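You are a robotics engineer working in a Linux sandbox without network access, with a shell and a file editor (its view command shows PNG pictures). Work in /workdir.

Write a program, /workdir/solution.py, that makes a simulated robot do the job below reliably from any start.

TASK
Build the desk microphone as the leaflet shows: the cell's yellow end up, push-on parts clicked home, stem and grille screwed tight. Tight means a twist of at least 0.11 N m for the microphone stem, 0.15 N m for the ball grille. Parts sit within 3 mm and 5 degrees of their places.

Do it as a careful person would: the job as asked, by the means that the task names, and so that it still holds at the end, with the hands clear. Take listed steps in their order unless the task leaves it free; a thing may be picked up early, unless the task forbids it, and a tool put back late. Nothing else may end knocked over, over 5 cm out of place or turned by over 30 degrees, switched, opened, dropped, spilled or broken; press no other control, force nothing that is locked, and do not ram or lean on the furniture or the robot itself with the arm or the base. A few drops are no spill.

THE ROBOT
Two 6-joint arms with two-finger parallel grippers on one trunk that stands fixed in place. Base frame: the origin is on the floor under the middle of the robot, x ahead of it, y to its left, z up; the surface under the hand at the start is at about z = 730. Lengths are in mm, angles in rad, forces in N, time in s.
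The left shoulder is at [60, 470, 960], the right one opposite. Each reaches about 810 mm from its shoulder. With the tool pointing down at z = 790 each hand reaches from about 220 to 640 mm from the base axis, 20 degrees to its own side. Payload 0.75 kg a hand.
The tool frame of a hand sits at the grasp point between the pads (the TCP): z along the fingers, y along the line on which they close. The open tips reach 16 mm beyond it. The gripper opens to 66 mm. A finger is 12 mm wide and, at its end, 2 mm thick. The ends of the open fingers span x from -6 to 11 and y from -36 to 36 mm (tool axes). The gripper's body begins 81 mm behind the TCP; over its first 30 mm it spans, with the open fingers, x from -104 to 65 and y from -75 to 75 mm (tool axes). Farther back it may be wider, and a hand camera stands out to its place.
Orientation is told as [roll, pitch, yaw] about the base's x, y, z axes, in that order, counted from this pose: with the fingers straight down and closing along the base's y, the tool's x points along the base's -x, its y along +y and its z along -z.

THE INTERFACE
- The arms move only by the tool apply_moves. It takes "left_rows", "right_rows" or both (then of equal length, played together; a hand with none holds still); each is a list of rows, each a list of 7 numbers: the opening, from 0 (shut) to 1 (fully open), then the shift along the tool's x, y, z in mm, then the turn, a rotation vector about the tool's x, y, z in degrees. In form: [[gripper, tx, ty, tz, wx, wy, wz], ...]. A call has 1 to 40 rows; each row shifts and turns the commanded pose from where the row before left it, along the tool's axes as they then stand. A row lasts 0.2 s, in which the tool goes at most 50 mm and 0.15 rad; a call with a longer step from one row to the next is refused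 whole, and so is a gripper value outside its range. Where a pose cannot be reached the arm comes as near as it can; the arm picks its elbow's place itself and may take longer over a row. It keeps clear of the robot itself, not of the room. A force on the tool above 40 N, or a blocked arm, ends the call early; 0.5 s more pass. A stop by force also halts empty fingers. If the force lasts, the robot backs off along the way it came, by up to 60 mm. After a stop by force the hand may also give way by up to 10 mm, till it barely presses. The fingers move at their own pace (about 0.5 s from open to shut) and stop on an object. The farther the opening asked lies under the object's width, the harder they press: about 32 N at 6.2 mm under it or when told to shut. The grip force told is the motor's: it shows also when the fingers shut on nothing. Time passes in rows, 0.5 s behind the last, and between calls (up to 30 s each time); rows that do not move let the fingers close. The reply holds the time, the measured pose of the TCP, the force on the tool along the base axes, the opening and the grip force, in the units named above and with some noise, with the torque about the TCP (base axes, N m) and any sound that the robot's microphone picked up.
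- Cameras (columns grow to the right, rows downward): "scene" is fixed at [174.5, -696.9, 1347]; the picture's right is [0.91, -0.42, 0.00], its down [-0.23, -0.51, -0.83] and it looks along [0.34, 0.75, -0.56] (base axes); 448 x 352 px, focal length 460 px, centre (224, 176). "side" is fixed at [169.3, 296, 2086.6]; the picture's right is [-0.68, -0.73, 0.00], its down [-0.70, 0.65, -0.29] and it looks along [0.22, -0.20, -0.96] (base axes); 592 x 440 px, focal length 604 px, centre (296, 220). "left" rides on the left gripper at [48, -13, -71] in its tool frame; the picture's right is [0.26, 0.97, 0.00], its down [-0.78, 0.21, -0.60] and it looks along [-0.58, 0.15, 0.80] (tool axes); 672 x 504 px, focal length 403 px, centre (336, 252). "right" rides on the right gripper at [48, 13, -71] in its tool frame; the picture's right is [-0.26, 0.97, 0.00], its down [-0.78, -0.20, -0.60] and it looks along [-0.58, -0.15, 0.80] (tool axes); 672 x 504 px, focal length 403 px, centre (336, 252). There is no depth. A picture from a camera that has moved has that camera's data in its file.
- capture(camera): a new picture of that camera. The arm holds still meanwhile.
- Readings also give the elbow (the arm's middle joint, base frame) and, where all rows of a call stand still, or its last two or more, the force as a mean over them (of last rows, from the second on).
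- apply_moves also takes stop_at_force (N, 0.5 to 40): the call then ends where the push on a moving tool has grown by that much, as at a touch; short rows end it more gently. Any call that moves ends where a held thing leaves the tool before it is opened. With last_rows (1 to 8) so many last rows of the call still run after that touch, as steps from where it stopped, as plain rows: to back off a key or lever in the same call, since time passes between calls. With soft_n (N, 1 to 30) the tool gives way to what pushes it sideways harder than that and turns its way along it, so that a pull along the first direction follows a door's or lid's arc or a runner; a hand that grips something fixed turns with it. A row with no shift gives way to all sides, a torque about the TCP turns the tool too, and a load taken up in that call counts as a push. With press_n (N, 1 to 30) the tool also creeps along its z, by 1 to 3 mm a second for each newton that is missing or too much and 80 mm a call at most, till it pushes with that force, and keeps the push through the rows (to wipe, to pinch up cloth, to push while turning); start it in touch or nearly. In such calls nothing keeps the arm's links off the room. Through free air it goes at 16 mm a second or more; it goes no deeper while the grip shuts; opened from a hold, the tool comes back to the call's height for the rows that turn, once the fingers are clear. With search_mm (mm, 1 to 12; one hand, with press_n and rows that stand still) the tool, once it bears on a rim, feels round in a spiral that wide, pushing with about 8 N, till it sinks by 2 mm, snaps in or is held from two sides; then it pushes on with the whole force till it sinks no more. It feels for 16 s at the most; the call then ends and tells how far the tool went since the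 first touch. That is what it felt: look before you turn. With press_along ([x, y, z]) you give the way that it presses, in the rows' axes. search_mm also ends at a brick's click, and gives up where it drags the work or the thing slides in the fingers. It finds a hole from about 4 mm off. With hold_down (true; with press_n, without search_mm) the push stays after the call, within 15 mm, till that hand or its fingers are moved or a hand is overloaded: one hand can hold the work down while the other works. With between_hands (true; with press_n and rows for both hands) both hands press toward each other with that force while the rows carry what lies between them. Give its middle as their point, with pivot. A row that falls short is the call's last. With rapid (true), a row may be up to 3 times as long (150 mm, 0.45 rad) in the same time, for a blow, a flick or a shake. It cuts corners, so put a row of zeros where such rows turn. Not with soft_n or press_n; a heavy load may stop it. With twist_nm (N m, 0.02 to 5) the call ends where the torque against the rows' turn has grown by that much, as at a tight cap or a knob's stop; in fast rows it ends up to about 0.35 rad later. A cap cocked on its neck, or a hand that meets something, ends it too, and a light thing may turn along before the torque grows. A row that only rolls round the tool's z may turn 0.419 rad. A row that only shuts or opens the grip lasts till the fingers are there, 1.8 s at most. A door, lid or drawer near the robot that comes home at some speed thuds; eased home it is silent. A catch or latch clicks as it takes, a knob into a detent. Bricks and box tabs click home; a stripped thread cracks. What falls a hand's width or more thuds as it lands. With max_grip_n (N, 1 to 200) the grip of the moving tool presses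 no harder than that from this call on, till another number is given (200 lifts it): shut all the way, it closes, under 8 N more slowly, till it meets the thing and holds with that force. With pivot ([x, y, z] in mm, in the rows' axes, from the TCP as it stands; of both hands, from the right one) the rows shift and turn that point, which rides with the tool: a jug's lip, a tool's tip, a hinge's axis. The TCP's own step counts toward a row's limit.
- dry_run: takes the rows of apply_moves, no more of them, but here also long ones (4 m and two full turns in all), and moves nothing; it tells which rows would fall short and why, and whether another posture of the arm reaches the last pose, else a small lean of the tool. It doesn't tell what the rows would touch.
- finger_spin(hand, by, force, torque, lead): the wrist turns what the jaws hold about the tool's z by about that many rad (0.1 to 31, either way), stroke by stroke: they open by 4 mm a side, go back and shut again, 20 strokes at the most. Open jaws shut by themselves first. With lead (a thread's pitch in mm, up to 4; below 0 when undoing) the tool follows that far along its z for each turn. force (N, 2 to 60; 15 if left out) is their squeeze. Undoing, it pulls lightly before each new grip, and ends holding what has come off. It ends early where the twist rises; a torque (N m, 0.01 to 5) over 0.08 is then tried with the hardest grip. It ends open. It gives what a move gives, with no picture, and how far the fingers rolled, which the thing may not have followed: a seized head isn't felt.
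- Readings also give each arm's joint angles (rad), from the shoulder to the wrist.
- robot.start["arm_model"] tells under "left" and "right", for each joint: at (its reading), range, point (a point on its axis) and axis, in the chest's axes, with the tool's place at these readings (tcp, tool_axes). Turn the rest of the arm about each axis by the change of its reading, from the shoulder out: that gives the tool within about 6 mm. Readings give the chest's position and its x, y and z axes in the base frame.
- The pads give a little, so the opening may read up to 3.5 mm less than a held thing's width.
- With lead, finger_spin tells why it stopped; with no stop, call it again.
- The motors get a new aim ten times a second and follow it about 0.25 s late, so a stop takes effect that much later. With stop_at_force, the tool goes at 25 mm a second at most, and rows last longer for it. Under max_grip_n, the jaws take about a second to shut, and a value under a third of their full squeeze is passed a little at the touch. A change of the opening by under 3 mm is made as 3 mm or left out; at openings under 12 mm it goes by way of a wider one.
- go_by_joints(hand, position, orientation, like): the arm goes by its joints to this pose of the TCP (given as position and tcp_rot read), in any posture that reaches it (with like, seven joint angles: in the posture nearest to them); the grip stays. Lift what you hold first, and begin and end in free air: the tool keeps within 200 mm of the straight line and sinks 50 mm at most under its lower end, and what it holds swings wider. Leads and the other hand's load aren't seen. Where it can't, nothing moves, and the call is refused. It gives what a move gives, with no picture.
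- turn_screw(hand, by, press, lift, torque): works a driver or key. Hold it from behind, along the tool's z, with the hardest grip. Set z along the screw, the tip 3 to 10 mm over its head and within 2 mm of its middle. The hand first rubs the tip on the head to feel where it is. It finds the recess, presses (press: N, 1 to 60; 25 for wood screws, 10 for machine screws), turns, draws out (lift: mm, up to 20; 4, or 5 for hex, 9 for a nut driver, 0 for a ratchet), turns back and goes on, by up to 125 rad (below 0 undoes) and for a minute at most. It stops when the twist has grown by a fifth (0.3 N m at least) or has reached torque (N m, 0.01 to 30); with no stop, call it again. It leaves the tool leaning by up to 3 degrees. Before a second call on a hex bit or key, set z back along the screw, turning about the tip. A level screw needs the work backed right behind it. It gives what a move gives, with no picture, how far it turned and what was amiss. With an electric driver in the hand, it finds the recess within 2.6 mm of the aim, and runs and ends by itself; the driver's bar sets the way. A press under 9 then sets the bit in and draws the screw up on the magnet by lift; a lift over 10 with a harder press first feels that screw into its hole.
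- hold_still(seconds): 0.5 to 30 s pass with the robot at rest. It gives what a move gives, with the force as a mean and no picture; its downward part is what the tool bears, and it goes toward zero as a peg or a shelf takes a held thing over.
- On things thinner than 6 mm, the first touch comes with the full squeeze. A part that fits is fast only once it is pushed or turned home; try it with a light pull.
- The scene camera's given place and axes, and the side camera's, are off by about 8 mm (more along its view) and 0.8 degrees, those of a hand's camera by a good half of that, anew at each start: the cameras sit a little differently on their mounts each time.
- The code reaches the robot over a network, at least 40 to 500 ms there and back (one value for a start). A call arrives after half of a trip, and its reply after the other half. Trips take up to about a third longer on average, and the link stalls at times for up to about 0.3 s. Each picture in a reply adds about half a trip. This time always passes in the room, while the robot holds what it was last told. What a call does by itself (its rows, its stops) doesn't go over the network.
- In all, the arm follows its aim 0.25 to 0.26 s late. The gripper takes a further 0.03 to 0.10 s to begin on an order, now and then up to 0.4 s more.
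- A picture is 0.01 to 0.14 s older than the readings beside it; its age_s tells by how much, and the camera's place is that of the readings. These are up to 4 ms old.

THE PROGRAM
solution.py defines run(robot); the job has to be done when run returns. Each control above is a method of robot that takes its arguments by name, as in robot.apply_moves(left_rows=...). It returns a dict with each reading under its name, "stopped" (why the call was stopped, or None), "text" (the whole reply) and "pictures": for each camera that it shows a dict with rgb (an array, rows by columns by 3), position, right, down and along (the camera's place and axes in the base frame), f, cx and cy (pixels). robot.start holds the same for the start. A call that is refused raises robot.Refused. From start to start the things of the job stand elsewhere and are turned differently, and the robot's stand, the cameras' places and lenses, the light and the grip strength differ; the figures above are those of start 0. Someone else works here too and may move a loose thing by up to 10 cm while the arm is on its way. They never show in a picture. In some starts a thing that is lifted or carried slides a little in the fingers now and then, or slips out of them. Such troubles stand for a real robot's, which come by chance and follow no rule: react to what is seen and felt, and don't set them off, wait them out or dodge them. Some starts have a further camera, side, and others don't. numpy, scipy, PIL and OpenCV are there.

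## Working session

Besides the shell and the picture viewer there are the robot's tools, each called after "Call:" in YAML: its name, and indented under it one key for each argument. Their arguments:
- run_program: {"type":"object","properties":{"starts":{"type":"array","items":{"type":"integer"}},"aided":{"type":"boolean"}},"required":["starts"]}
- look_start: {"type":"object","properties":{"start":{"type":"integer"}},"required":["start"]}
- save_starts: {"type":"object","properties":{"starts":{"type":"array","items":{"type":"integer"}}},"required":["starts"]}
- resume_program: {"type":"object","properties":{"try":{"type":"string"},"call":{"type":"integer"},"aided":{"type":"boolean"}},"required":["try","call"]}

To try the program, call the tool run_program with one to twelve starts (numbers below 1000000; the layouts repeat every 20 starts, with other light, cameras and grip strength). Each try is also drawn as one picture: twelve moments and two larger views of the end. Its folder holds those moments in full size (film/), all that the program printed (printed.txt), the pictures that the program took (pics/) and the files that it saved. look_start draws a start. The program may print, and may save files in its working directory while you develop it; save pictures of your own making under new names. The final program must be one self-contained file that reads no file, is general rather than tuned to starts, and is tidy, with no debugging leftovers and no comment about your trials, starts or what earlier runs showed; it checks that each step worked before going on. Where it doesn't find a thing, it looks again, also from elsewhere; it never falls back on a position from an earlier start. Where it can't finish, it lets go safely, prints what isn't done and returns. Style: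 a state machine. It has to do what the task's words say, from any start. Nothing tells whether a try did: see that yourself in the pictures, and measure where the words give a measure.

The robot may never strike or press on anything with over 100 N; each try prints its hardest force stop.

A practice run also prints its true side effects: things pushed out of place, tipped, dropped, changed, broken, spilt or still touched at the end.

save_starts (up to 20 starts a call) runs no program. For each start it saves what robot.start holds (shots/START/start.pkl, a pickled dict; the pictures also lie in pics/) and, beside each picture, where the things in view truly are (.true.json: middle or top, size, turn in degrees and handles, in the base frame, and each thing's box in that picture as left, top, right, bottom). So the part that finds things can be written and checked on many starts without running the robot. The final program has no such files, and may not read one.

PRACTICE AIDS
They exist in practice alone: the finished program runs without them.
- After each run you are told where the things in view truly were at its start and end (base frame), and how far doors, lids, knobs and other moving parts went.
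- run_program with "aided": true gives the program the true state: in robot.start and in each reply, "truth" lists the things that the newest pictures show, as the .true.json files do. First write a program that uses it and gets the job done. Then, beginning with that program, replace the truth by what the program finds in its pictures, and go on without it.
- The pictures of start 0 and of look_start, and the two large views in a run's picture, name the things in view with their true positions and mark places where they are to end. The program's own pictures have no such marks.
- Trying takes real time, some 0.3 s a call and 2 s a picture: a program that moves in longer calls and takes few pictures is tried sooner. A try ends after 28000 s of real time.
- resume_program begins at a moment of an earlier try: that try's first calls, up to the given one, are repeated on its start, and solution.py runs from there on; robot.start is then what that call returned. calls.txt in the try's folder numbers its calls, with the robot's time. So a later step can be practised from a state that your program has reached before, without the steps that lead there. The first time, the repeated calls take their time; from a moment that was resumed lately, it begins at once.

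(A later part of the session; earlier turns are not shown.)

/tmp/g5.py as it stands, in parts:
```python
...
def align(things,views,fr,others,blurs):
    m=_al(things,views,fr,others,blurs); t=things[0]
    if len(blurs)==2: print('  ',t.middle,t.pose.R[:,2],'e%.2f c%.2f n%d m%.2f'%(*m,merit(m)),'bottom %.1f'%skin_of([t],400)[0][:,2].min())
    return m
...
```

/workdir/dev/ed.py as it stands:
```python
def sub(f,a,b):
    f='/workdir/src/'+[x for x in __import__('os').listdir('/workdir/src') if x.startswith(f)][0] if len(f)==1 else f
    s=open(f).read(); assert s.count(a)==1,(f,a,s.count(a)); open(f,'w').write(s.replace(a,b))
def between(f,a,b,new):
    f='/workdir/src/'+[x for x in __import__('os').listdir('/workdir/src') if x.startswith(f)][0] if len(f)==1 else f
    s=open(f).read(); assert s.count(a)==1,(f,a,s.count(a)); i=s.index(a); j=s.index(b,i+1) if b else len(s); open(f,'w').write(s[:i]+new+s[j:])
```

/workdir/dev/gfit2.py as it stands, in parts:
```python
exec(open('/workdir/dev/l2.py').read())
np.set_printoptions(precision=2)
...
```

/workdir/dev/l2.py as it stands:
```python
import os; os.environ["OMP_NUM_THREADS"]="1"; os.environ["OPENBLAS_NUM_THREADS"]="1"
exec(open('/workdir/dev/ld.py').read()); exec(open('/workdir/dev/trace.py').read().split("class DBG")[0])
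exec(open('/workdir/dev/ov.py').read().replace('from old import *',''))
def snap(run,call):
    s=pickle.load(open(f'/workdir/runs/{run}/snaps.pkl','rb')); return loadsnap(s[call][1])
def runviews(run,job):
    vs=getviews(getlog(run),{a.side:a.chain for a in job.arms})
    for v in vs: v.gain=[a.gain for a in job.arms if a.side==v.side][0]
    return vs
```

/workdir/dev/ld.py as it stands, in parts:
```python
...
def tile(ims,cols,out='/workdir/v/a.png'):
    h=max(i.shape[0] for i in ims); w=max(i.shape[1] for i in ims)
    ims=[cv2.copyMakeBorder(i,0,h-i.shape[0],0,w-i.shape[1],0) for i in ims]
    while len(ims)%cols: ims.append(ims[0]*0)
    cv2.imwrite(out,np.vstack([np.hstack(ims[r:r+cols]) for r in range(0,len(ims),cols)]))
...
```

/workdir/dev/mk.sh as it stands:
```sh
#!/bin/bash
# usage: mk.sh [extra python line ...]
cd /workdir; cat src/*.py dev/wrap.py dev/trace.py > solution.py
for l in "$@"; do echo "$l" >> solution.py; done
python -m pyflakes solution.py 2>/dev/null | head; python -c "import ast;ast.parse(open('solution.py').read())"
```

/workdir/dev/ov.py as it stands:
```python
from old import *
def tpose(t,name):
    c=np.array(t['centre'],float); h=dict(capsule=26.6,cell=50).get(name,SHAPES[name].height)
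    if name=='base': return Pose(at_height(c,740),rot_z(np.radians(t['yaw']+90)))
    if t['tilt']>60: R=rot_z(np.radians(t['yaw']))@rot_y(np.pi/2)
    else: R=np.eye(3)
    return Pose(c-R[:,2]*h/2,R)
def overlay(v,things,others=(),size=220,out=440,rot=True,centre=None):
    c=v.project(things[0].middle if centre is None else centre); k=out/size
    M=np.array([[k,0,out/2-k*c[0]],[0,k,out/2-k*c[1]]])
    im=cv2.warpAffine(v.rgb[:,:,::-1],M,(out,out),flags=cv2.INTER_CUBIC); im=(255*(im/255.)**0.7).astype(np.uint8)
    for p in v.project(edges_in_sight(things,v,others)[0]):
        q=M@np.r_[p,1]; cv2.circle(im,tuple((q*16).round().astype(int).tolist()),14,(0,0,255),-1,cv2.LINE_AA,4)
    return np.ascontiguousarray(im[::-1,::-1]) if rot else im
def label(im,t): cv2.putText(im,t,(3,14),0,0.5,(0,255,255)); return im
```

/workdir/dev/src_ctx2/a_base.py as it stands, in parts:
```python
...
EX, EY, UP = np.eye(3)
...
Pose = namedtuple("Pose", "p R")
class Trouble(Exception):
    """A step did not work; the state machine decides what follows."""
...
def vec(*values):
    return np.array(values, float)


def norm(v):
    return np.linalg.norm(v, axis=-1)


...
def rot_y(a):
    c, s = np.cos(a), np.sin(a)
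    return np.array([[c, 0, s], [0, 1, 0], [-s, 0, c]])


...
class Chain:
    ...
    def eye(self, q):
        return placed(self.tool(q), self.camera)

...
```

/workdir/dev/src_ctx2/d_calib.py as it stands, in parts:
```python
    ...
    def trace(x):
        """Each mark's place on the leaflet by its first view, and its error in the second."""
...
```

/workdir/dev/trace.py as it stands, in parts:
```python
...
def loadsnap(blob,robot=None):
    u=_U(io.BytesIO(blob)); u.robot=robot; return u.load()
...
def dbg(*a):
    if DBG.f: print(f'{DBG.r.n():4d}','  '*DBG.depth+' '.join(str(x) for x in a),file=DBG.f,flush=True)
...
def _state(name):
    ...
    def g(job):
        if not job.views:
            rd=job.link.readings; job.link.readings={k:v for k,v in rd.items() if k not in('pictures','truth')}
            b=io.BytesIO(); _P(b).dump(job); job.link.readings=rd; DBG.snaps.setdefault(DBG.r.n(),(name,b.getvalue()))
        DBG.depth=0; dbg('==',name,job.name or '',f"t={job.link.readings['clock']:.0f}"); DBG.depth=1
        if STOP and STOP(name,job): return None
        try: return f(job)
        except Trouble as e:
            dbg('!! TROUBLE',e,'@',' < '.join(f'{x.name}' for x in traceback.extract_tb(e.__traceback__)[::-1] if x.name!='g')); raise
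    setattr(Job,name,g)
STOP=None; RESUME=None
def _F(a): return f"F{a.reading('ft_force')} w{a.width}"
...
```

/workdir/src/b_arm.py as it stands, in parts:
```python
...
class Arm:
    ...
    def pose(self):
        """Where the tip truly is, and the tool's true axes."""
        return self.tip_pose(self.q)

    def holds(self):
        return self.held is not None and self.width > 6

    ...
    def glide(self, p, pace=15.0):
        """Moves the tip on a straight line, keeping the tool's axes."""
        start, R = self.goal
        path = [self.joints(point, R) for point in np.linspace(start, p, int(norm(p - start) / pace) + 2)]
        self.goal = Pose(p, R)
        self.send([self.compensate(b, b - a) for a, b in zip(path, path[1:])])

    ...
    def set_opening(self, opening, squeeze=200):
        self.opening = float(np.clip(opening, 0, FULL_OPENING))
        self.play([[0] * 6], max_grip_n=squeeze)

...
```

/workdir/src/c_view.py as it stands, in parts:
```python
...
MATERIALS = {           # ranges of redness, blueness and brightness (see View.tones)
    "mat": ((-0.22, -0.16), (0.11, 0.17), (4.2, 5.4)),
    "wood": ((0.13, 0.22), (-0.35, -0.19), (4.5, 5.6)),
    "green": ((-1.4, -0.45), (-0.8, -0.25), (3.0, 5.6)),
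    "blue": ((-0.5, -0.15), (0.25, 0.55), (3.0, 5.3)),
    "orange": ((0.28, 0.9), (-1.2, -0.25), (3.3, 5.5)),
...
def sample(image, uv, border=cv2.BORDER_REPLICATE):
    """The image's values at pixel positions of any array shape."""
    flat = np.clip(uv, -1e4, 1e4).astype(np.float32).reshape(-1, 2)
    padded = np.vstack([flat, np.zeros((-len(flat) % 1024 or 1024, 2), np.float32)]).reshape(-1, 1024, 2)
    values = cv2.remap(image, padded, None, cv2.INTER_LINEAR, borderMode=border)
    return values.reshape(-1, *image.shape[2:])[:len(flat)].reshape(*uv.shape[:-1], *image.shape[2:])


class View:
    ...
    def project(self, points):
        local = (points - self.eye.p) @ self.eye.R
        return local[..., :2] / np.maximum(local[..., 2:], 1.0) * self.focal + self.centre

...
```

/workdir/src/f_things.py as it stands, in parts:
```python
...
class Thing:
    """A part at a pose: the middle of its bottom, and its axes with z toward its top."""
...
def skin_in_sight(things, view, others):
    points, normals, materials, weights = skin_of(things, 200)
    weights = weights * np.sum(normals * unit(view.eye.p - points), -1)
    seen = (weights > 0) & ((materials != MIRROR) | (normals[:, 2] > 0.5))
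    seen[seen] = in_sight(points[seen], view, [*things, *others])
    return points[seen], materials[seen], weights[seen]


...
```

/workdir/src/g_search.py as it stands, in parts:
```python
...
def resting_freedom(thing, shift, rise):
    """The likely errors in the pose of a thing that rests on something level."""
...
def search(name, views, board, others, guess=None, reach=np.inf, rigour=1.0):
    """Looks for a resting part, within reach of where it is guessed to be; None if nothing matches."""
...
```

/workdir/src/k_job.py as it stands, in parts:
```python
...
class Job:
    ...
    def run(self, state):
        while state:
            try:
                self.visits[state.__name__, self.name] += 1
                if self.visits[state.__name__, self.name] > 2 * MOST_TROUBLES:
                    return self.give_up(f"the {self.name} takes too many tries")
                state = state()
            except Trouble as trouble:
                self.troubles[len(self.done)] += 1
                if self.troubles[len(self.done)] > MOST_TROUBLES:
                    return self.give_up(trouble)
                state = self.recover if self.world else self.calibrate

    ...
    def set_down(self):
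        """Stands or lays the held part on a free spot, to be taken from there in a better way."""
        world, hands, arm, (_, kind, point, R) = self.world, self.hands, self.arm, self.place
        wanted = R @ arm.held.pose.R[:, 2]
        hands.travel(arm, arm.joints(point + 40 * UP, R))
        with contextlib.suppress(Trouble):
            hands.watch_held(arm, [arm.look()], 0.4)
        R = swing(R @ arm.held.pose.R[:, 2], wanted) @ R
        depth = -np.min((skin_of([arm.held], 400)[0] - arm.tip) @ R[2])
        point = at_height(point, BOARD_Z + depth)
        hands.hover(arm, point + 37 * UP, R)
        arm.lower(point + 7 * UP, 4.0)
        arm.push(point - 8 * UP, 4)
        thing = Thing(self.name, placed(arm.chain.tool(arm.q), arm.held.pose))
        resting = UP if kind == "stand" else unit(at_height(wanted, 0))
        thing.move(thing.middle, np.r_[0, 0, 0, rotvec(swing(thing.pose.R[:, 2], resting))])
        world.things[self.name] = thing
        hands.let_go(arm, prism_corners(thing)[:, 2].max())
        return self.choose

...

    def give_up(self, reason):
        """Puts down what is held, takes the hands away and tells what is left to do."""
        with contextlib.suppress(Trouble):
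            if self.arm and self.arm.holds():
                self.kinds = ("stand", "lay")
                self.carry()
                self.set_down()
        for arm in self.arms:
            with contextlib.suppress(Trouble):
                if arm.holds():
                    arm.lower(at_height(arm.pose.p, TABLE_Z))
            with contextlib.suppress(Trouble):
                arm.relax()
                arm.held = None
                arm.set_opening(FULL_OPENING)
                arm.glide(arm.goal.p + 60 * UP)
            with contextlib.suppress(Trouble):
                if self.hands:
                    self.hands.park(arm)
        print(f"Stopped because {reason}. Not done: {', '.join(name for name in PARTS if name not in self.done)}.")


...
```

```bash
cd /workdir; python - <<'E'
exec(open('/workdir/dev/ed.py').read())
sub('k','''            except Trouble as trouble:
                self.troubles''','''            except Exception as trouble:        # also a computation that fails on a poor picture
                self.troubles''')
s=open('/workdir/src/k_job.py').read(); a=s.index('    def give_up'); s=s[:a]+s[a:].replace('suppress(Trouble)','suppress(Exception)'); open('/workdir/src/k_job.py','w').write(s)
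E
python - <<'E'
s=open('/workdir/dev/trace.py').read()
s=s.replace('''        try: return f(job)
''','''        try:
            if name=='carry' and job.name in DROPS and job.arm.holds() and (job.name not in('stem','barrel') or job.visits['carry',job.name]>=DROPS.get('nth',1)):
                up=DROPS.pop(job.name); a=job.arm
                if up>0: a.glide(a.goal.p+UP*up)
                dbg('DROP',job.name,up); a.set_opening(a.width+7); a.set_opening(0); raise Trouble('dropped on purpose')
            return f(job)
''')
s=s.replace('''('!! TROUBLE',e,'@',' < '.join(f'{x.name}' for x in traceback.extract_tb(e.__traceback__)[::-1] if x.name!='g')); raise
''','''('!! TROUBLE',e,'@',' < '.join(f'{x.name}' for x in traceback.extract_tb(e.__traceback__)[::-1] if x.name!='g')); raise
        except Exception: dbg(traceback.format_exc()); raise
''')
s=s.replace('STOP=None; RESUME=None','STOP=None; RESUME=None; DROPS={}')
open('/workdir/dev/trace.py','w').write(s)
E
dev/mk.sh "DROPS={n:0 for n in PARTS}"; cp -r src dev/src_ctx3
```

```text
(no output)
```

Call:
run_program:
  starts: [59,43,46,52]
  aided: true

```text
start 59: the program ran to its end; ended at 1205 s after 891 calls; force stops 0; side effects: none; picture: runs/041_start59/film.png
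truly, at the start (base frame, mm): microphone cell middle [351.0, 60.0, 765.0], turned 163.0 degrees; channel colour ring middle [422.0, -234.0, 745.0], turned 149.0 degrees; gain wheel knob middle [374.0, 342.0, 741.0], turned 2.0 degrees; talk button cap middle [450.0, 184.0, 748.0], turned -153.0 degrees; microphone stem middle [508.0, 216.0, 750.0], turned 91.0 degrees; microphone barrel middle [429.0, 262.0, 756.0], turned 39.0 degrees; ball grille middle [505.0, -243.0, 768.0], turned -85.0 degrees; microphone capsule middle [405.0, -404.0, 753.0], turned 150.0 degrees; microphone base middle [423.0, -50.0, 758.0], turned -90.0 degrees; microphone work board middle [478.0, -50.0, 750.0], turned -90.0 degrees; microphone leaflet middle [642.0, -50.0, 873.0], turned -90.0 degrees
truly, at the end (base frame, mm): microphone cell middle [319.0, 202.0, 765.0], turned 178.0 degrees; channel colour ring middle [422.0, -234.0, 745.0], turned 149.0 degrees; gain wheel knob middle [403.0, 141.0, 751.0], turned -30.0 degrees; talk button cap middle [262.0, 5.0, 773.0], turned -134.0 degrees; microphone stem middle [505.0, 217.0, 750.0], turned 158.0 degrees; microphone barrel middle [417.0, 278.0, 756.0], turned 128.0 degrees; ball grille middle [505.0, -243.0, 768.0], turned -85.0 degrees; microphone capsule middle [405.0, -404.0, 753.0], turned 150.0 degrees
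Stopped because the knob takes too many tries. Not done: knob, stem, barrel, cell, ring, capsule, grille.

start 43: the program ran to its end; ended at 2335 s after 1287 calls; force stops 0; side effects: none; picture: runs/041_start43/film.png
truly, at the start (base frame, mm): microphone cell middle [360.0, -150.0, 765.0], turned 176.0 degrees; channel colour ring middle [468.0, -262.0, 745.0], turned 94.0 degrees; gain wheel knob middle [487.0, 57.0, 748.0], turned -53.0 degrees; talk button cap middle [364.0, -74.0, 748.0], turned 66.0 degrees; microphone stem middle [353.0, 307.0, 750.0], turned -121.0 degrees; microphone barrel middle [442.0, 128.0, 756.0], turned 8.0 degrees; ball grille middle [556.0, -270.0, 768.0], turned 96.0 degrees; microphone capsule middle [510.0, -390.0, 753.0], turned -26.0 degrees; microphone base middle [473.0, -50.0, 758.0], turned -90.0 degrees; microphone work board middle [528.0, -50.0, 750.0], turned -90.0 degrees; microphone leaflet middle [692.0, -50.0, 873.0], turned -90.0 degrees
truly, at the end (base frame, mm): microphone cell middle [353.0, 53.0, 893.0], turned -89.0 degrees; channel colour ring middle [352.0, 52.0, 889.0], turned -29.0 degrees; gain wheel knob middle [301.0, 67.0, 774.0], turned -56.0 degrees; talk button cap middle [315.0, 13.0, 773.0], turned -97.0 degrees; microphone stem middle [353.0, 52.0, 800.0], turned 5.0 degrees; microphone barrel middle [353.0, 52.0, 868.0], turned -147.0 degrees; ball grille middle [353.0, 53.0, 922.0], turned 177.0 degrees; microphone capsule middle [353.0, 53.0, 918.0], turned -45.0 degrees
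The microphone is built.

start 46: the program ran to its end; ended at 2084 s after 1201 calls; force stops 0; side effects: none; picture: runs/041_start46/film.png
truly, at the start (base frame, mm): microphone cell middle [458.0, -102.0, 765.0], turned 99.0 degrees; channel colour ring middle [382.0, -187.0, 745.0], turned 142.0 degrees; gain wheel knob middle [457.0, 441.0, 748.0], turned 125.0 degrees; talk button cap middle [564.0, 356.0, 748.0], turned -31.0 degrees; microphone stem middle [441.0, 348.0, 750.0], turned -59.0 degrees; microphone barrel middle [517.0, 257.0, 756.0], turned -11.0 degrees; ball grille middle [531.0, -271.0, 768.0], turned 171.0 degrees; microphone capsule middle [554.0, -118.0, 753.0], turned -32.0 degrees; microphone base middle [473.0, 100.0, 758.0], turned -90.0 degrees; microphone work board middle [528.0, 100.0, 750.0], turned -90.0 degrees; microphone leaflet middle [692.0, 100.0, 873.0], turned -90.0 degrees
truly, at the end (base frame, mm): microphone cell middle [356.0, 74.0, 893.0], turned 164.0 degrees; channel colour ring middle [356.0, 75.0, 889.0], turned -89.0 degrees; gain wheel knob middle [319.0, 113.0, 774.0], turned 76.0 degrees; talk button cap middle [304.0, 59.0, 773.0], turned -78.0 degrees; microphone stem middle [355.0, 74.0, 800.0], turned 2.0 degrees; microphone barrel middle [355.0, 74.0, 868.0], turned 81.0 degrees; ball grille middle [355.0, 74.0, 922.0], turned -24.0 degrees; microphone capsule middle [355.0, 74.0, 918.0], turned 39.0 degrees; microphone base middle [334.0, 80.0, 758.0], turned -106.0 degrees
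The microphone is built.

start 52: the program ran to its end; ended at 1739 s after 1296 calls; force stops 0; side effects: none; picture: runs/041_start52/film.png
truly, at the start (base frame, mm): microphone cell middle [485.0, -333.0, 765.0], turned -21.0 degrees; channel colour ring middle [562.0, -311.0, 745.0], turned -43.0 degrees; gain wheel knob middle [418.0, -5.0, 748.0], turned -123.0 degrees; talk button cap middle [436.0, 127.0, 748.0], turned -21.0 degrees; microphone stem middle [560.0, 368.0, 750.0], turned -7.0 degrees; microphone barrel middle [521.0, 152.0, 756.0], turned -161.0 degrees; ball grille middle [552.0, -191.0, 768.0], turned 124.0 degrees; microphone capsule middle [390.0, -319.0, 753.0], turned 180.0 degrees; microphone base middle [523.0, 0.0, 758.0], turned -90.0 degrees; microphone work board middle [578.0, 0.0, 750.0], turned -90.0 degrees
truly, at the end (base frame, mm): microphone cell middle [401.0, 77.0, 893.0], turned -81.0 degrees; channel colour ring middle [401.0, 77.0, 889.0], turned -53.0 degrees; gain wheel knob middle [353.0, 99.0, 774.0], turned 40.0 degrees; talk button cap middle [359.0, 44.0, 773.0], turned -140.0 degrees; microphone stem middle [402.0, 76.0, 800.0], turned 34.0 degrees; microphone barrel middle [402.0, 77.0, 868.0], turned -130.0 degrees; ball grille middle [402.0, 77.0, 922.0], turned 81.0 degrees
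The microphone is built.
```

```bash
cd /workdir; dev/sum.sh 041 | sed 's/\[[0-9]* dropped on purpose\]/DROP/g' | cut -c1-1500
```

```text
--- 041_start43
| cap@60: F DROP R SV F D | knob@149: F DROP R SV F D | barrel@237: F DROP R SV F D | @323: drag | cap@355: F O C | knob@401: F O C | stem@466: F DROP R SV F D F D F O S C | barrel@673: F O C | cell@722: F DROP R SV F O C | ring@818: F DROP R SV F O C | capsule@928: F DROP R SV F O C P C | grille@1060: F DROP R SV F O S C finish t=2325 n=1284
   END cap:z+0 knob:z+0 stem:z+0 barrel:z+0,xy+0+0,t1 cell:z+0,t1 ring:z+0,t1 capsule:z+0,t1 grille:z+0,xy+0+1,t1
--- 041_start46
| @60: drag | cap@88: F DROP R SV F O C | knob@188: F DROP R SV F O C | stem@287: F DROP R SV F D F O S C | barrel@472: F DROP R SV F D F O C | cell@611: F DROP R SV F O C | ring@705: F DROP R SV F O C | capsule@804: F DROP R SV F O C P C | grille@945: F DROP R SV F O S C ST C finish t=2075 n=1198
   END cap:z+0 knob:z+0 stem:z+0 barrel:z+0,xy+0+0 cell:z+0 ring:z+0 capsule:z+0 grille:z+0,xy+0+0
--- 041_start52
| cap@60: F DROP R SV F D | knob@145: F DROP R SV F D | @231: drag | cap@260: F O C | knob@308: F O C | stem@364: F DROP R SV F D F D F O S C | barrel@578: F DROP R SV F D F F D F O C | cell@755: F DROP R SV F O C | ring@861: F DROP R SV F O C ST C | capsule@982: F DROP R SV F O C | grille@1089: F DROP R SV F O S C finish t=1731 n=1293
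   END cap:z+0 knob:z+0 stem:z+0 barrel:z+0,xy+0+1,t1 cell:z+0,t1 ring:z+0,t1 capsule:z+0,t1 grille:z+0,xy+0+1,t1
--- 041_start59
| cell@60: F DROP R SV F D | @144: drag | cap@175: F DROP R SV F O C | knob@270: F F DROP R SV F O O O O O O O [495 the knob does not sit in the hand as it should] R D F F D F D F D F D F D F D F D F D F D F D
   END cap:z+0 knob:z-23,t90 stem:z-50,t90 barrel:z-112,xy-88+61,t90 cell:z-128 ring:z-144 capsule:z-165 grille:z-154,xy+0-460
```

```bash
cd /workdir; awk '$1>=270 && $1<=660' runs/041_start59/dbg.txt | grep -v "== choose\|search [^k]\|align x1 base\|== carry" | cut -c1-185 | head -110
```

```text
 270   align x2 base [273.8  41.1 752.1] ax [0. 0. 1.] moved [ 0.7 -0.2 -0.5] e0.56 c0.87 n613 m0.47 true [276.  39. 758.] tilt 0 yaw -73.0 
 270   align x1 cap [258.8   7.5 773.5] ax [0. 0. 1.] moved [-0.   0.2  0.4] e0.71 c1.00 n168 m0.60 true [261.   5. 773.] tilt 0 yaw -134.0 
 270 == fetch knob t=439
 270   plan knob left cost 0.8 lean 20 open 38 q [ 0.44  0.6   1.86 -0.06  1.   -0.27] 
 275   search knob [371.4 344.2 739.8] ax [-0.045  0.999  0.001] e0.47 c0.69 n154 m0.27 true [374. 342. 741.] tilt 90 yaw 2.0 
 275 == fetch knob t=445
 275   plan knob left cost 12.6 lean 0 open 38 q [ 0.37  0.44  2.15  0.08  0.54 -1.18] (2.5s)
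 280   search knob [371.8 344.2 739.7] ax [-0.036  0.999  0.008] e0.56 c0.87 n152 m0.41 true [374. 342. 741.] tilt 90 yaw 2.0 
 289   lower l to [371.7 344.7 739.7] miss [-0.3  0.5  0.4] n7 trim [-1.8 -7.   2.2  1.   7.4  4.4] F[-1.3  0.4  1.4] w38.1 
 290   shut l knob at [371.6 345.1 740.1] F[0.  0.3 1.8] w20.0 grip 32.9 
 291   align(hand) x1 knob [ 1.5  0.7 10.4] ax [ 1.    -0.    -0.005] moved [-0.6  0.7 -0.7] e0.58 c0.96 n92 m0.42 true [-0.3  2.6  8.4] 
 291   align(hand) x1 knob [1.9 0.6 9.6] ax [ 1.     0.    -0.002] moved [-0.2  0.6 -1.5] e0.61 c0.97 n92 m0.45 true [-0.3  2.6  8.4] 
 292   DROP knob 0
 294   !! TROUBLE dropped on purpose @ 
 294 == recover knob t=470
 298 == survey knob t=473
 321 == identify knob t=508
 321   align x2 base [273.2  41.1 752.5] ax [0. 0. 1.] moved [1.2 1.1 0.5] e0.59 c0.94 n756 m0.54 true [276.  39. 758.] tilt 0 yaw -73.0 
 321   align x2 base [273.2  41.1 752.6] ax [0. 0. 1.] moved [-0.  -0.   0.1] e0.58 c0.94 n756 m0.53 true [276.  39. 758.] tilt 0 yaw -73.0 
 321   align x2 base [273.2  41.1 752.5] ax [0. 0. 1.] moved [-0.6  0.1  0.4] e0.59 c0.94 n755 m0.54 true [276.  39. 758.] tilt 0 yaw -73.0 
 321   align x2 base [273.1  41.1 752.6] ax [0. 0. 1.] moved [-0.1 -0.   0.1] e0.58 c0.94 n756 m0.53 true [276.  39. 758.] tilt 0 yaw -73.0 
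 321   search knob [382.7 364.8 740.5] ax [0. 0. 1.] e0.58 c0.62 n183 m0.31 true [386. 363. 738.] tilt 180 yaw -20.0 (3.7s)
 321 == fetch knob t=508
 321   plan knob left cost 0.8 lean 20 open 38 q [ 0.38  0.61  1.85 -0.08  1.   -0.32] 
 327   search knob [382.3 364.2 745.4] ax [0. 0. 1.] e0.44 c0.61 n187 m0.23 true [386. 363. 738.] tilt 180 yaw -20.0 
 336   lower l to [382.3 364.2 745.9] miss [-0.4  0.6 -0.1] n7 trim [-1.1 -1.7 -2.2  0.2  1.1  4.3] F[-1.5  1.  -0.1] w38.1 
 337   shut l knob at [382.4 364.6 745.6] F[ 2.2 -0.5  0.2] w19.6 grip 33.4 
 338   align(hand) x1 knob [ 3.6 -0.2 11.1] ax [ 0.338  0.003 -0.941] moved [ 0.8 -0.2  0.2] e0.32 c0.58 n119 m0.15 true [-2.3  0.9 15.7] 
 338   align(hand) x1 knob [ 3.  -0.2 12.1] ax [ 0.373  0.005 -0.928] moved [ 0.2 -0.2  1.2] e0.35 c0.61 n124 m0.17 true [-2.3  0.9 15.7] 
 339   dest seat [242.1  61.1 776. ] cost 0.7 slant 20 
 339 == offer knob t=558
 343   align(hand) x1 knob [ 3.   0.2 11.4] ax [ 0.352  0.003 -0.936] moved [-0.6  0.3  0.3] e0.25 c0.86 n239 m0.19 true [-3.3 -1.9 19.4] 
 343   align(hand) x1 knob [ 2.1  0.1 13.4] ax [ 0.4   -0.001 -0.916] moved [-1.5  0.3  2.3] e0.32 c0.92 n249 m0.26 true [-3.3 -1.9 19.4] 
 343   align x2 base [273.3  41.4 752.8] ax [0. 0. 1.] moved [0.1 0.3 0.2] e0.55 c0.86 n626 m0.45 true [276.  39. 758.] tilt 0 yaw -73.0 
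 351   lower l to [242.2  61.3 778.1] miss [ 0.5 -0.9  5.6] n7 trim [-4.  -0.4 -6.3  4.7 -7.5  2.1] F[-3.1 10.5 19. ] w19.4 
 362   push l 4N miss [ 4.1 -3.1 14.9] n11 clicks 1 F[ 0.4 -0.6 10.5] w19.4 
 364   dest seat [242.2  61.3 778.8] cost 0.6 slant 24 
 364 == offer knob t=599
 368   align(hand) x1 knob [ 1.8  0.2 13.8] ax [ 0.402 -0.006 -0.916] moved [-0.2  0.1  0.4] e0.38 c0.91 n247 m0.31 true [-1.9 -1.1 18.8] 
 368   align(hand) x1 knob [ 1.7  0.1 14.5] ax [ 0.381  0.001 -0.924] moved [-0.4 -0.   1.1] e0.35 c0.93 n238 m0.29 true [-1.9 -1.1 18.8] 
 368   align x2 base [273.6  41.  752.6] ax [0. 0. 1.] moved [ 0.3 -0.4 -0.2] e0.53 c0.84 n602 m0.42 true [276.  39. 758.] tilt 0 yaw -73.0 
 376   lower l to [242.5  60.8 777.9] miss [ 0.2 -1.1  4.7] n7 trim [ -3.8  -2.8  -2.2 -10.9   7.3   2.5] F[-2.4  4.4 12.9] w19.4 
 387   push l 4N miss [ 2.5 -0.9 14.7] n11 clicks 1 F[ 2.6 -5.  13. ] w19.4 
 389   dest seat [242.5  60.8 779.1] cost 0.6 slant 24 
 389 == offer knob t=637
 393   align(hand) x1 knob [ 1.7  0.3 13.9] ax [ 0.4   -0.007 -0.916] moved [-0.1  0.1  0.2] e0.38 c0.95 n242 m0.32 true [-1.8 -2.  18.9] 
 393   align(hand) x1 knob [ 1.7  0.3 14.1] ax [ 0.402 -0.007 -0.915] moved [-0.2  0.1  0.3] e0.38 c0.95 n242 m0.32 true [-1.8 -2.  18.9] 
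 393   align x2 base [273.5  41.  752.5] ax [0. 0. 1.] moved [-0.   0.  -0.1] e0.55 c0.85 n609 m0.45 true [277.  39. 758.] tilt 0 yaw -73.0 
 401   lower l to [242.4  60.8 777.8] miss [ 0.1 -0.8  4.5] n7 trim [ -4.2  -2.2   0.5 -11.1   2.5   0.2] F[-2.6  6.  16.1] w19.4 
 412   push l 4N miss [ 2.8 -1.  14.6] n11 clicks 1 F[ 2.  -4.1 13.7] w19.4 
 414   dest seat [242.4  60.8 779.2] cost 0.6 slant 24 
 414 == offer knob t=676
 418   align(hand) x1 knob [ 1.7  0.3 13.9] ax [ 0.401 -0.007 -0.916] moved [ 0.  0. -0.] e0.37 c0.95 n246 m0.31 true [-2.2 -2.  18.3] 
 418   align(hand) x1 knob [ 1.6  0.2 14.3] ax [ 0.41  -0.012 -0.912] moved [-0.1 -0.1  0.3] e0.36 c0.95 n242 m0.30 true [-2.2 -2.  18.3] 
 418   align x2 base [273.6  40.9 752.6] ax [0. 0. 1.] moved [ 0.1 -0.1  0.2] e0.56 c0.86 n605 m0.46 true [277.  39. 758.] tilt 0 yaw -73.0 
 426   lower l to [242.5  60.9 777.9] miss [ 0.9 -1.7  4.2] n7 trim [ -5.3   2.5  -8.   -5.3 -10.1   4.8] F[-5.5 10.7 17.5] w19.4 
 437   push l 4N miss [ 4.  -2.5 14.2] n11 clicks 1 F[ 2.9 -5.2 13.3] w19.6 
 439   dest seat [242.5  60.9 779.4] cost 0.6 slant 24 
 439 == offer knob t=714
 443   align(hand) x1 knob [ 1.9  0.3 14.5] ax [ 0.41  -0.01  -0.912] moved [ 0.2 -0.1  0.6] e0.37 c0.95 n246 m0.31 true [-2.3 -2.  20.1] 
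 443   align(hand) x1 knob [ 1.3  0.2 15.9] ax [ 0.426 -0.013 -0.904] moved [-0.5 -0.1  2. ] e0.34 c0.96 n238 m0.29 true [-2.3 -2.  20.1] 
 443   align x2 base [273.7  40.8 752.6] ax [0. 0. 1.] moved [ 0.1 -0.1 -0.1] e0.54 c0.84 n601 m0.43 true [277.  39. 758.] tilt 0 yaw -73.0 
 451   lower l to [242.6  60.7 777.9] miss [-0.4 -1.   5.2] n7 trim [ -1.4  -1.4  -0.9 -16.    5.8   5.5] F[-1.9  2.8 15.5] w19.4 
 462   push l 4N miss [ 1.8 -0.6 15.2] n11 clicks 1 F[ 0.4 -1.1 16.3] w19.4 
 464   dest seat [242.6  60.7 779.8] cost 0.6 slant 24 
 464 == offer knob t=753
 468   align(hand) x1 knob [ 2.   0.4 14.6] ax [ 0.411 -0.015 -0.912] moved [0.1 0.1 0. ] e0.35 c0.94 n246 m0.29 true [-2.6 -1.5 20.3] 
 468   align(hand) x1 knob [ 1.4  0.3 16. ] ax [ 0.43  -0.017 -0.903] moved [-0.5 -0.   1.5] e0.36 c0.94 n238 m0.30 true [-2.6 -1.5 20.3] 
 468   align x2 base [273.9  40.8 752.5] ax [0. 0. 1.] moved [ 0.3 -0.1 -0.1] e0.52 c0.81 n603 m0.40 true [277.  39. 758.] tilt 0 yaw -73.0 
 476   lower l to [242.8  60.6 777.8] miss [ 0.1 -1.2  4.8] n7 trim [ -3.7   2.2  -9.9 -16.5 -15.1   8.8] F[-3.8  7.2 20. ] w19.6 
 489   push l 4N miss [ 9.6 -1.1 10.8] n13 clicks 1 F[ 5.5 -6.   6.9] w19.6 
 491   dest seat [242.8  60.6 779.7] cost 0.6 slant 24 
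 491 == offer knob t=798
 495   align(hand) x1 knob [ 2.4 -0.  15. ] ax [ 0.417 -0.014 -0.909] moved [ 0.4 -0.4  0.4] e0.20 c0.93 n246 m0.17 true [ 0.  -1.6 18.4] 
 495   align(hand) x1 knob [ 2.1  0.7 16.6] ax [ 0.332 -0.022 -0.943] moved [0.1 0.3 2. ] e0.19 c0.92 n228 m0.15 true [ 0.  -1.6 18.4] 
 495   !! TROUBLE the knob does not sit in the hand as it should @ watch_held < offer
 495 == recover knob t=801
 498   dest stand [400.  144.  752.4] cost 4.0 slant 24 (2.0s)
 498 == set_down knob t=804
 500   align(hand) x1 knob [ 2.3  0.  15. ] ax [ 0.414 -0.015 -0.91 ] moved [ 0.3 -0.3  0.5] e0.28 c0.85 n122 m0.19 true [ 2.5  4.  18.3] 
 500   align(hand) x1 knob [-0.6  0.6 19.6] ax [ 0.476 -0.014 -0.879] moved [-2.6  0.2  5. ] e0.32 c0.94 n120 m0.24 true [ 2.5  4.  18.3] 
 507   lower l to [400. 144. 765.] miss [1.6 0.2 0.3] n6 trim [ -5.1  -0.7  -3.4 -10.1  11.6   5.6] F[-2.7  3.8  1.5] w19.6 
 513   push l 4N miss [ 0.1 -0.8  8.9] n6 clicks 1 F[0.  1.1 9. ] w19.6 
 516 == fetch knob t=826
 516   plan knob left cost 0.8 lean 20 open 38 q [ 0.85  0.88  1.23 -0.16  1.29 -0.64] 
 521   search knob [404.3 155.2 747.1] ax [ 0.  0. -1.] e0.52 c0.61 n137 m0.26 true [407. 153. 748.] tilt 180 yaw -84.0 
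 521 == fetch knob t=830
 521   plan knob left cost 14.6 lean 40 open 38 q [ 0.94  1.01  1.11 -0.44  1.51  2.4 ] 
 526   search knob [403.8 155.6 747.7] ax [ 0.  0. -1.] e0.73 c0.59 n156 m0.36 true [407. 153. 748.] tilt 180 yaw -84.0 
 536   lower l to [403.8 155.6 747.2] miss [ 0.4 -0.1  0.5] n8 trim [ -1.4   1.4  -8.4 -10.5  26.8   6.7] F[-2.3  3.6  4.1] w38.1 
 537   shut l knob at [404.5 155.7 747.8] F[-3.9  5.5  3.7] w20.0 grip 32.5 
 538   align(hand) x1 knob [ 2.   0.2 10.8] ax [ 0.651 -0.008  0.759] moved [-1.3  0.2 -0.5] e0.54 c0.63 n83 m0.25 true [ 2.8 -3.5  8.6] 
 538   align(hand) x1 knob [ 5.7  0.7 11.6] ax [ 0.84  -0.002  0.543] moved [2.4 0.7 0.3] e0.32 c0.89 n89 m0.21 true [ 2.8 -3.5  8.6] 
 539   dest lay [400.  144.  752.9] cost 12.8 slant 139 
 539 == set_down knob t=855
 541   align(hand) x1 knob [ 2.5  0.6 10.2] ax [ 0.653 -0.017  0.758] moved [ 0.4  0.5 -0.6] e0.62 c0.66 n85 m0.31 true [ 2.  -3.6  9.2] 
 541   align(hand) x1 knob [3.1 0.5 9.1] ax [ 0.658 -0.011  0.753] moved [ 1.1  0.4 -1.7] e0.71 c0.66 n86 m0.35 true [ 2.  -3.6  9.2] 
 553   lower l to [400.  144.  756.1] miss [ 0.2 -0.1  0.4] n12 trim [ 0.1 -4.9  3.5 -1.3 11.1  2. ] F[-0.8  0.9  2.2] w20.0 
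 557   push l 4N miss [ 0.1 -0.7  8.7] n4 clicks 1 F[-4.7  3.  15.1] w20.0 
 560 == fetch knob t=876
 560   plan knob left cost 12.3 lean 0 open 38 q [ 0.75  0.69  1.55  0.08  0.88 -1.62] 
 565   search knob [403.5 147.  750.5] ax [-0.707 -0.707  0.012] e0.61 c0.68 n162 m0.35 true [406. 145. 751.] tilt 90 yaw -45.0 
 574   lower l to [403.1 146.6 750.5] miss [-0.1  0.3  0.2] n7 trim [ -1.5  -8.9   5.8 -10.7   3.2  15.4] F[ 0.1 -0.1  1.3] w38.1 
 575   shut l knob at [403.  147.  750.6] F[-0.8  0.9  0.6] w20.5 grip 32.8 
 576   align(hand) x1 knob [ 2.5  0.5 10.4] ax [-1.     0.    -0.009] moved [-0.8  0.5 -0.5] e0.66 c0.97 n92 m0.48 true [ 3.   3.2 10.3] 
 576   align(hand) x1 knob [2.8 0.4 9.9] ax [-1.     0.    -0.011] moved [-0.6  0.4 -1. ] e0.66 c0.96 n92 m0.48 true [ 3.   3.2 10.3] 
 577   dest lay [400.  144.  752.9] cost 12.2 slant -90 
 577 == set_down knob t=900
 579   align(hand) x1 knob [ 2.5  0.5 10.3] ax [-1.    -0.003 -0.012] moved [ 0.   0.  -0.1] e0.71 c0.94 n93 m0.50 true [ 2.5  3.6 10.5] 
 579   align(hand) x1 knob [ 2.6  0.5 10.1] ax [-1.     0.    -0.015] moved [ 0.1  0.  -0.3] e0.71 c0.93 n93 m0.50 true [ 2.5  3.6 10.5] 
```

```bash
cd /workdir; cat > /tmp/a.py <<'E'
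exec(open('/workdir/dev/l2.py').read())
run='041_start59'; job=snap(run,270); vs=runviews(run,job)
ims=[]
for lo,hi,p in ((322,327,(382.3,364.2,738)),(517,526,(403.8,155.6,747.7)),(299,321,(382.5,364.5,738))):
    V=[v for v in vs if lo<=v.i<=hi]
    R=rot_y(np.pi); t=Thing('knob',Pose(vec(*p)-R[:,2]*8.5,R))
    print(align([t],V[-2:] if lo>310 else V,resting_freedom(t,1.5,2)),t.middle)
    for v in V:
        pts,m,w=skin_in_sight([t],v,[]); top=m==list(MATERIALS).index('dark')
        if top.any():
            ims.append(label(overlay(v,[t],size=140 if lo>310 else 60,out=300),str(v.i)))
            print(v.i,np.percentile(sample(v.tones,v.project(pts[top])),[10,50,90],axis=0).T.round(2).tolist())
tile(ims[:10],5)
E
python /tmp/a.py; grep -m3 "search knob" runs/041_start59/dbg.txt | cut -c1-160
```

```text
Match(edges=np.float64(0.6229000354825541), colour=np.float64(0.34424611646246794), count=138) [382.6 364.8 737.1]
325 [[-0.03, 0.02, 0.04], [-0.01, 0.01, 0.06], [2.76, 4.53, 4.57]]
327 [[-0.01, 0.01, 0.04], [-0.01, 0.03, 0.05], [3.56, 4.32, 4.37]]
Match(edges=np.float64(0.7313669302923884), colour=np.float64(0.5885021695294418), count=156) [403.8 155.6 747.7]
519 [[-0.03, 0.01, 0.02], [0.01, 0.02, 0.05], [2.73, 4.5, 4.55]]
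521 [[-0.05, 0.01, 0.02], [0.01, 0.02, 0.06], [2.74, 4.09, 4.18]]
524 [[-0.05, 0.01, 0.03], [0.01, 0.03, 0.08], [3.01, 4.19, 4.23]]
526 [[-0.06, 0.01, 0.03], [0.0, 0.02, 0.07], [3.12, 4.37, 4.42]]
Match(edges=np.float64(0.6623083837083358), colour=np.float64(0.36105424041684736), count=160) [382.4 365.1 736.9]
301 [[-0.03, 0.02, 0.11], [-0.13, 0.02, 0.11], [3.36, 4.21, 4.42]]
303 [[0.02, 0.03, 0.08], [-0.05, 0.01, 0.02], [4.59, 4.61, 4.68]]
305 [[-0.04, 0.02, 0.11], [-0.1, 0.02, 0.1], [3.38, 4.41, 4.59]]
307 [[-0.01, 0.02, 0.09], [-0.07, 0.02, 0.06], [3.56, 4.48, 4.61]]
309 [[-0.01, 0.02, 0.08], [-0.07, 0.02, 0.09], [3.67, 4.53, 4.59]]
  60   search knob [371.  343.4 741.7] ax [0. 0. 1.] e0.42 c0.88 n127 m0.30 true [374. 342. 741.] tilt 90 yaw 2.0 (3.7s)
 108   search knob [371.2 343.8 741. ] ax [0. 0. 1.] e0.41 c0.87 n124 m0.29 true [374. 342. 741.] tilt 90 yaw 2.0 (3.9s)
 222   search knob [370.6 343.4 741. ] ax [0. 0. 1.] e0.39 c0.84 n160 m0.28 true [374. 342. 741.] tilt 90 yaw 2.0 (4.0s)
```

View /workdir/v/a.png

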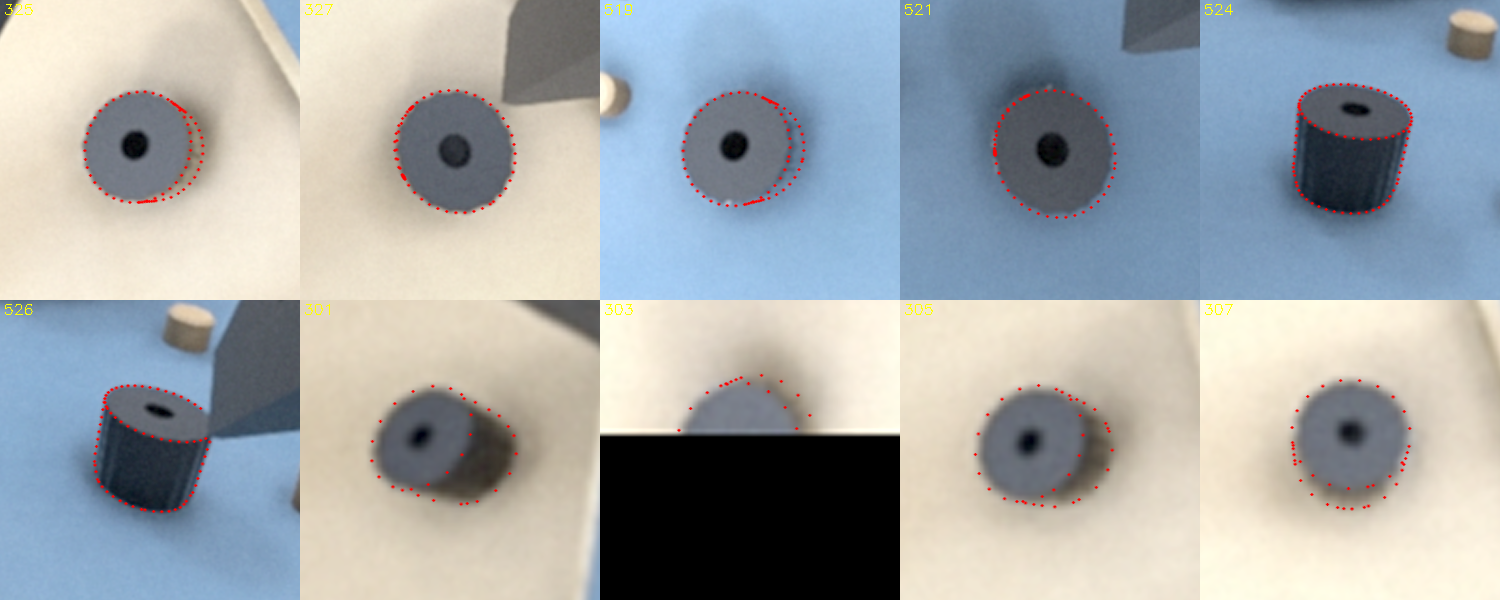

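```bash
cd /workdir; cat > /tmp/a.py <<'E'
exec(open('/workdir/dev/l2.py').read())
import re
T=[]
for c in loadsnap(open('/workdir/dev/close_knob.pkl','rb').read()):
    m=re.search(r'search \w+ \[([^\]]*)\] ax \[([^\]]*)\]',c['line'])
    if not m or c['tilt']>10: continue
    t=Thing('knob',Pose(vec(*map(float,m[1].split()))-8.5*UP,np.eye(3)))
    for v in c['views']:
        pts,mat,w=skin_in_sight([t],v,[]); top=(mat==MIRROR)&(norm((pts-t.pose.p)[:,:2])<6.5)
        if top.any(): T.append(np.median(sample(v.tones,v.project(pts[top])),0))
        v.__dict__.pop('tones',None)
print(len(T),np.percentile(T,[0,2,5,10,25,50,90,100],axis=0).T.astype(float).round(2))
E
python /tmp/a.py
```

```text
56 [[-0.1 -0.  -0.  -0.  -0.   0.   0.   0.1]
 [-0.1 -0.1 -0.  -0.  -0.   0.   0.1  0.1]
 [ 5.2  5.3  5.3  5.4  5.5  5.5  5.6  5.7]]
```

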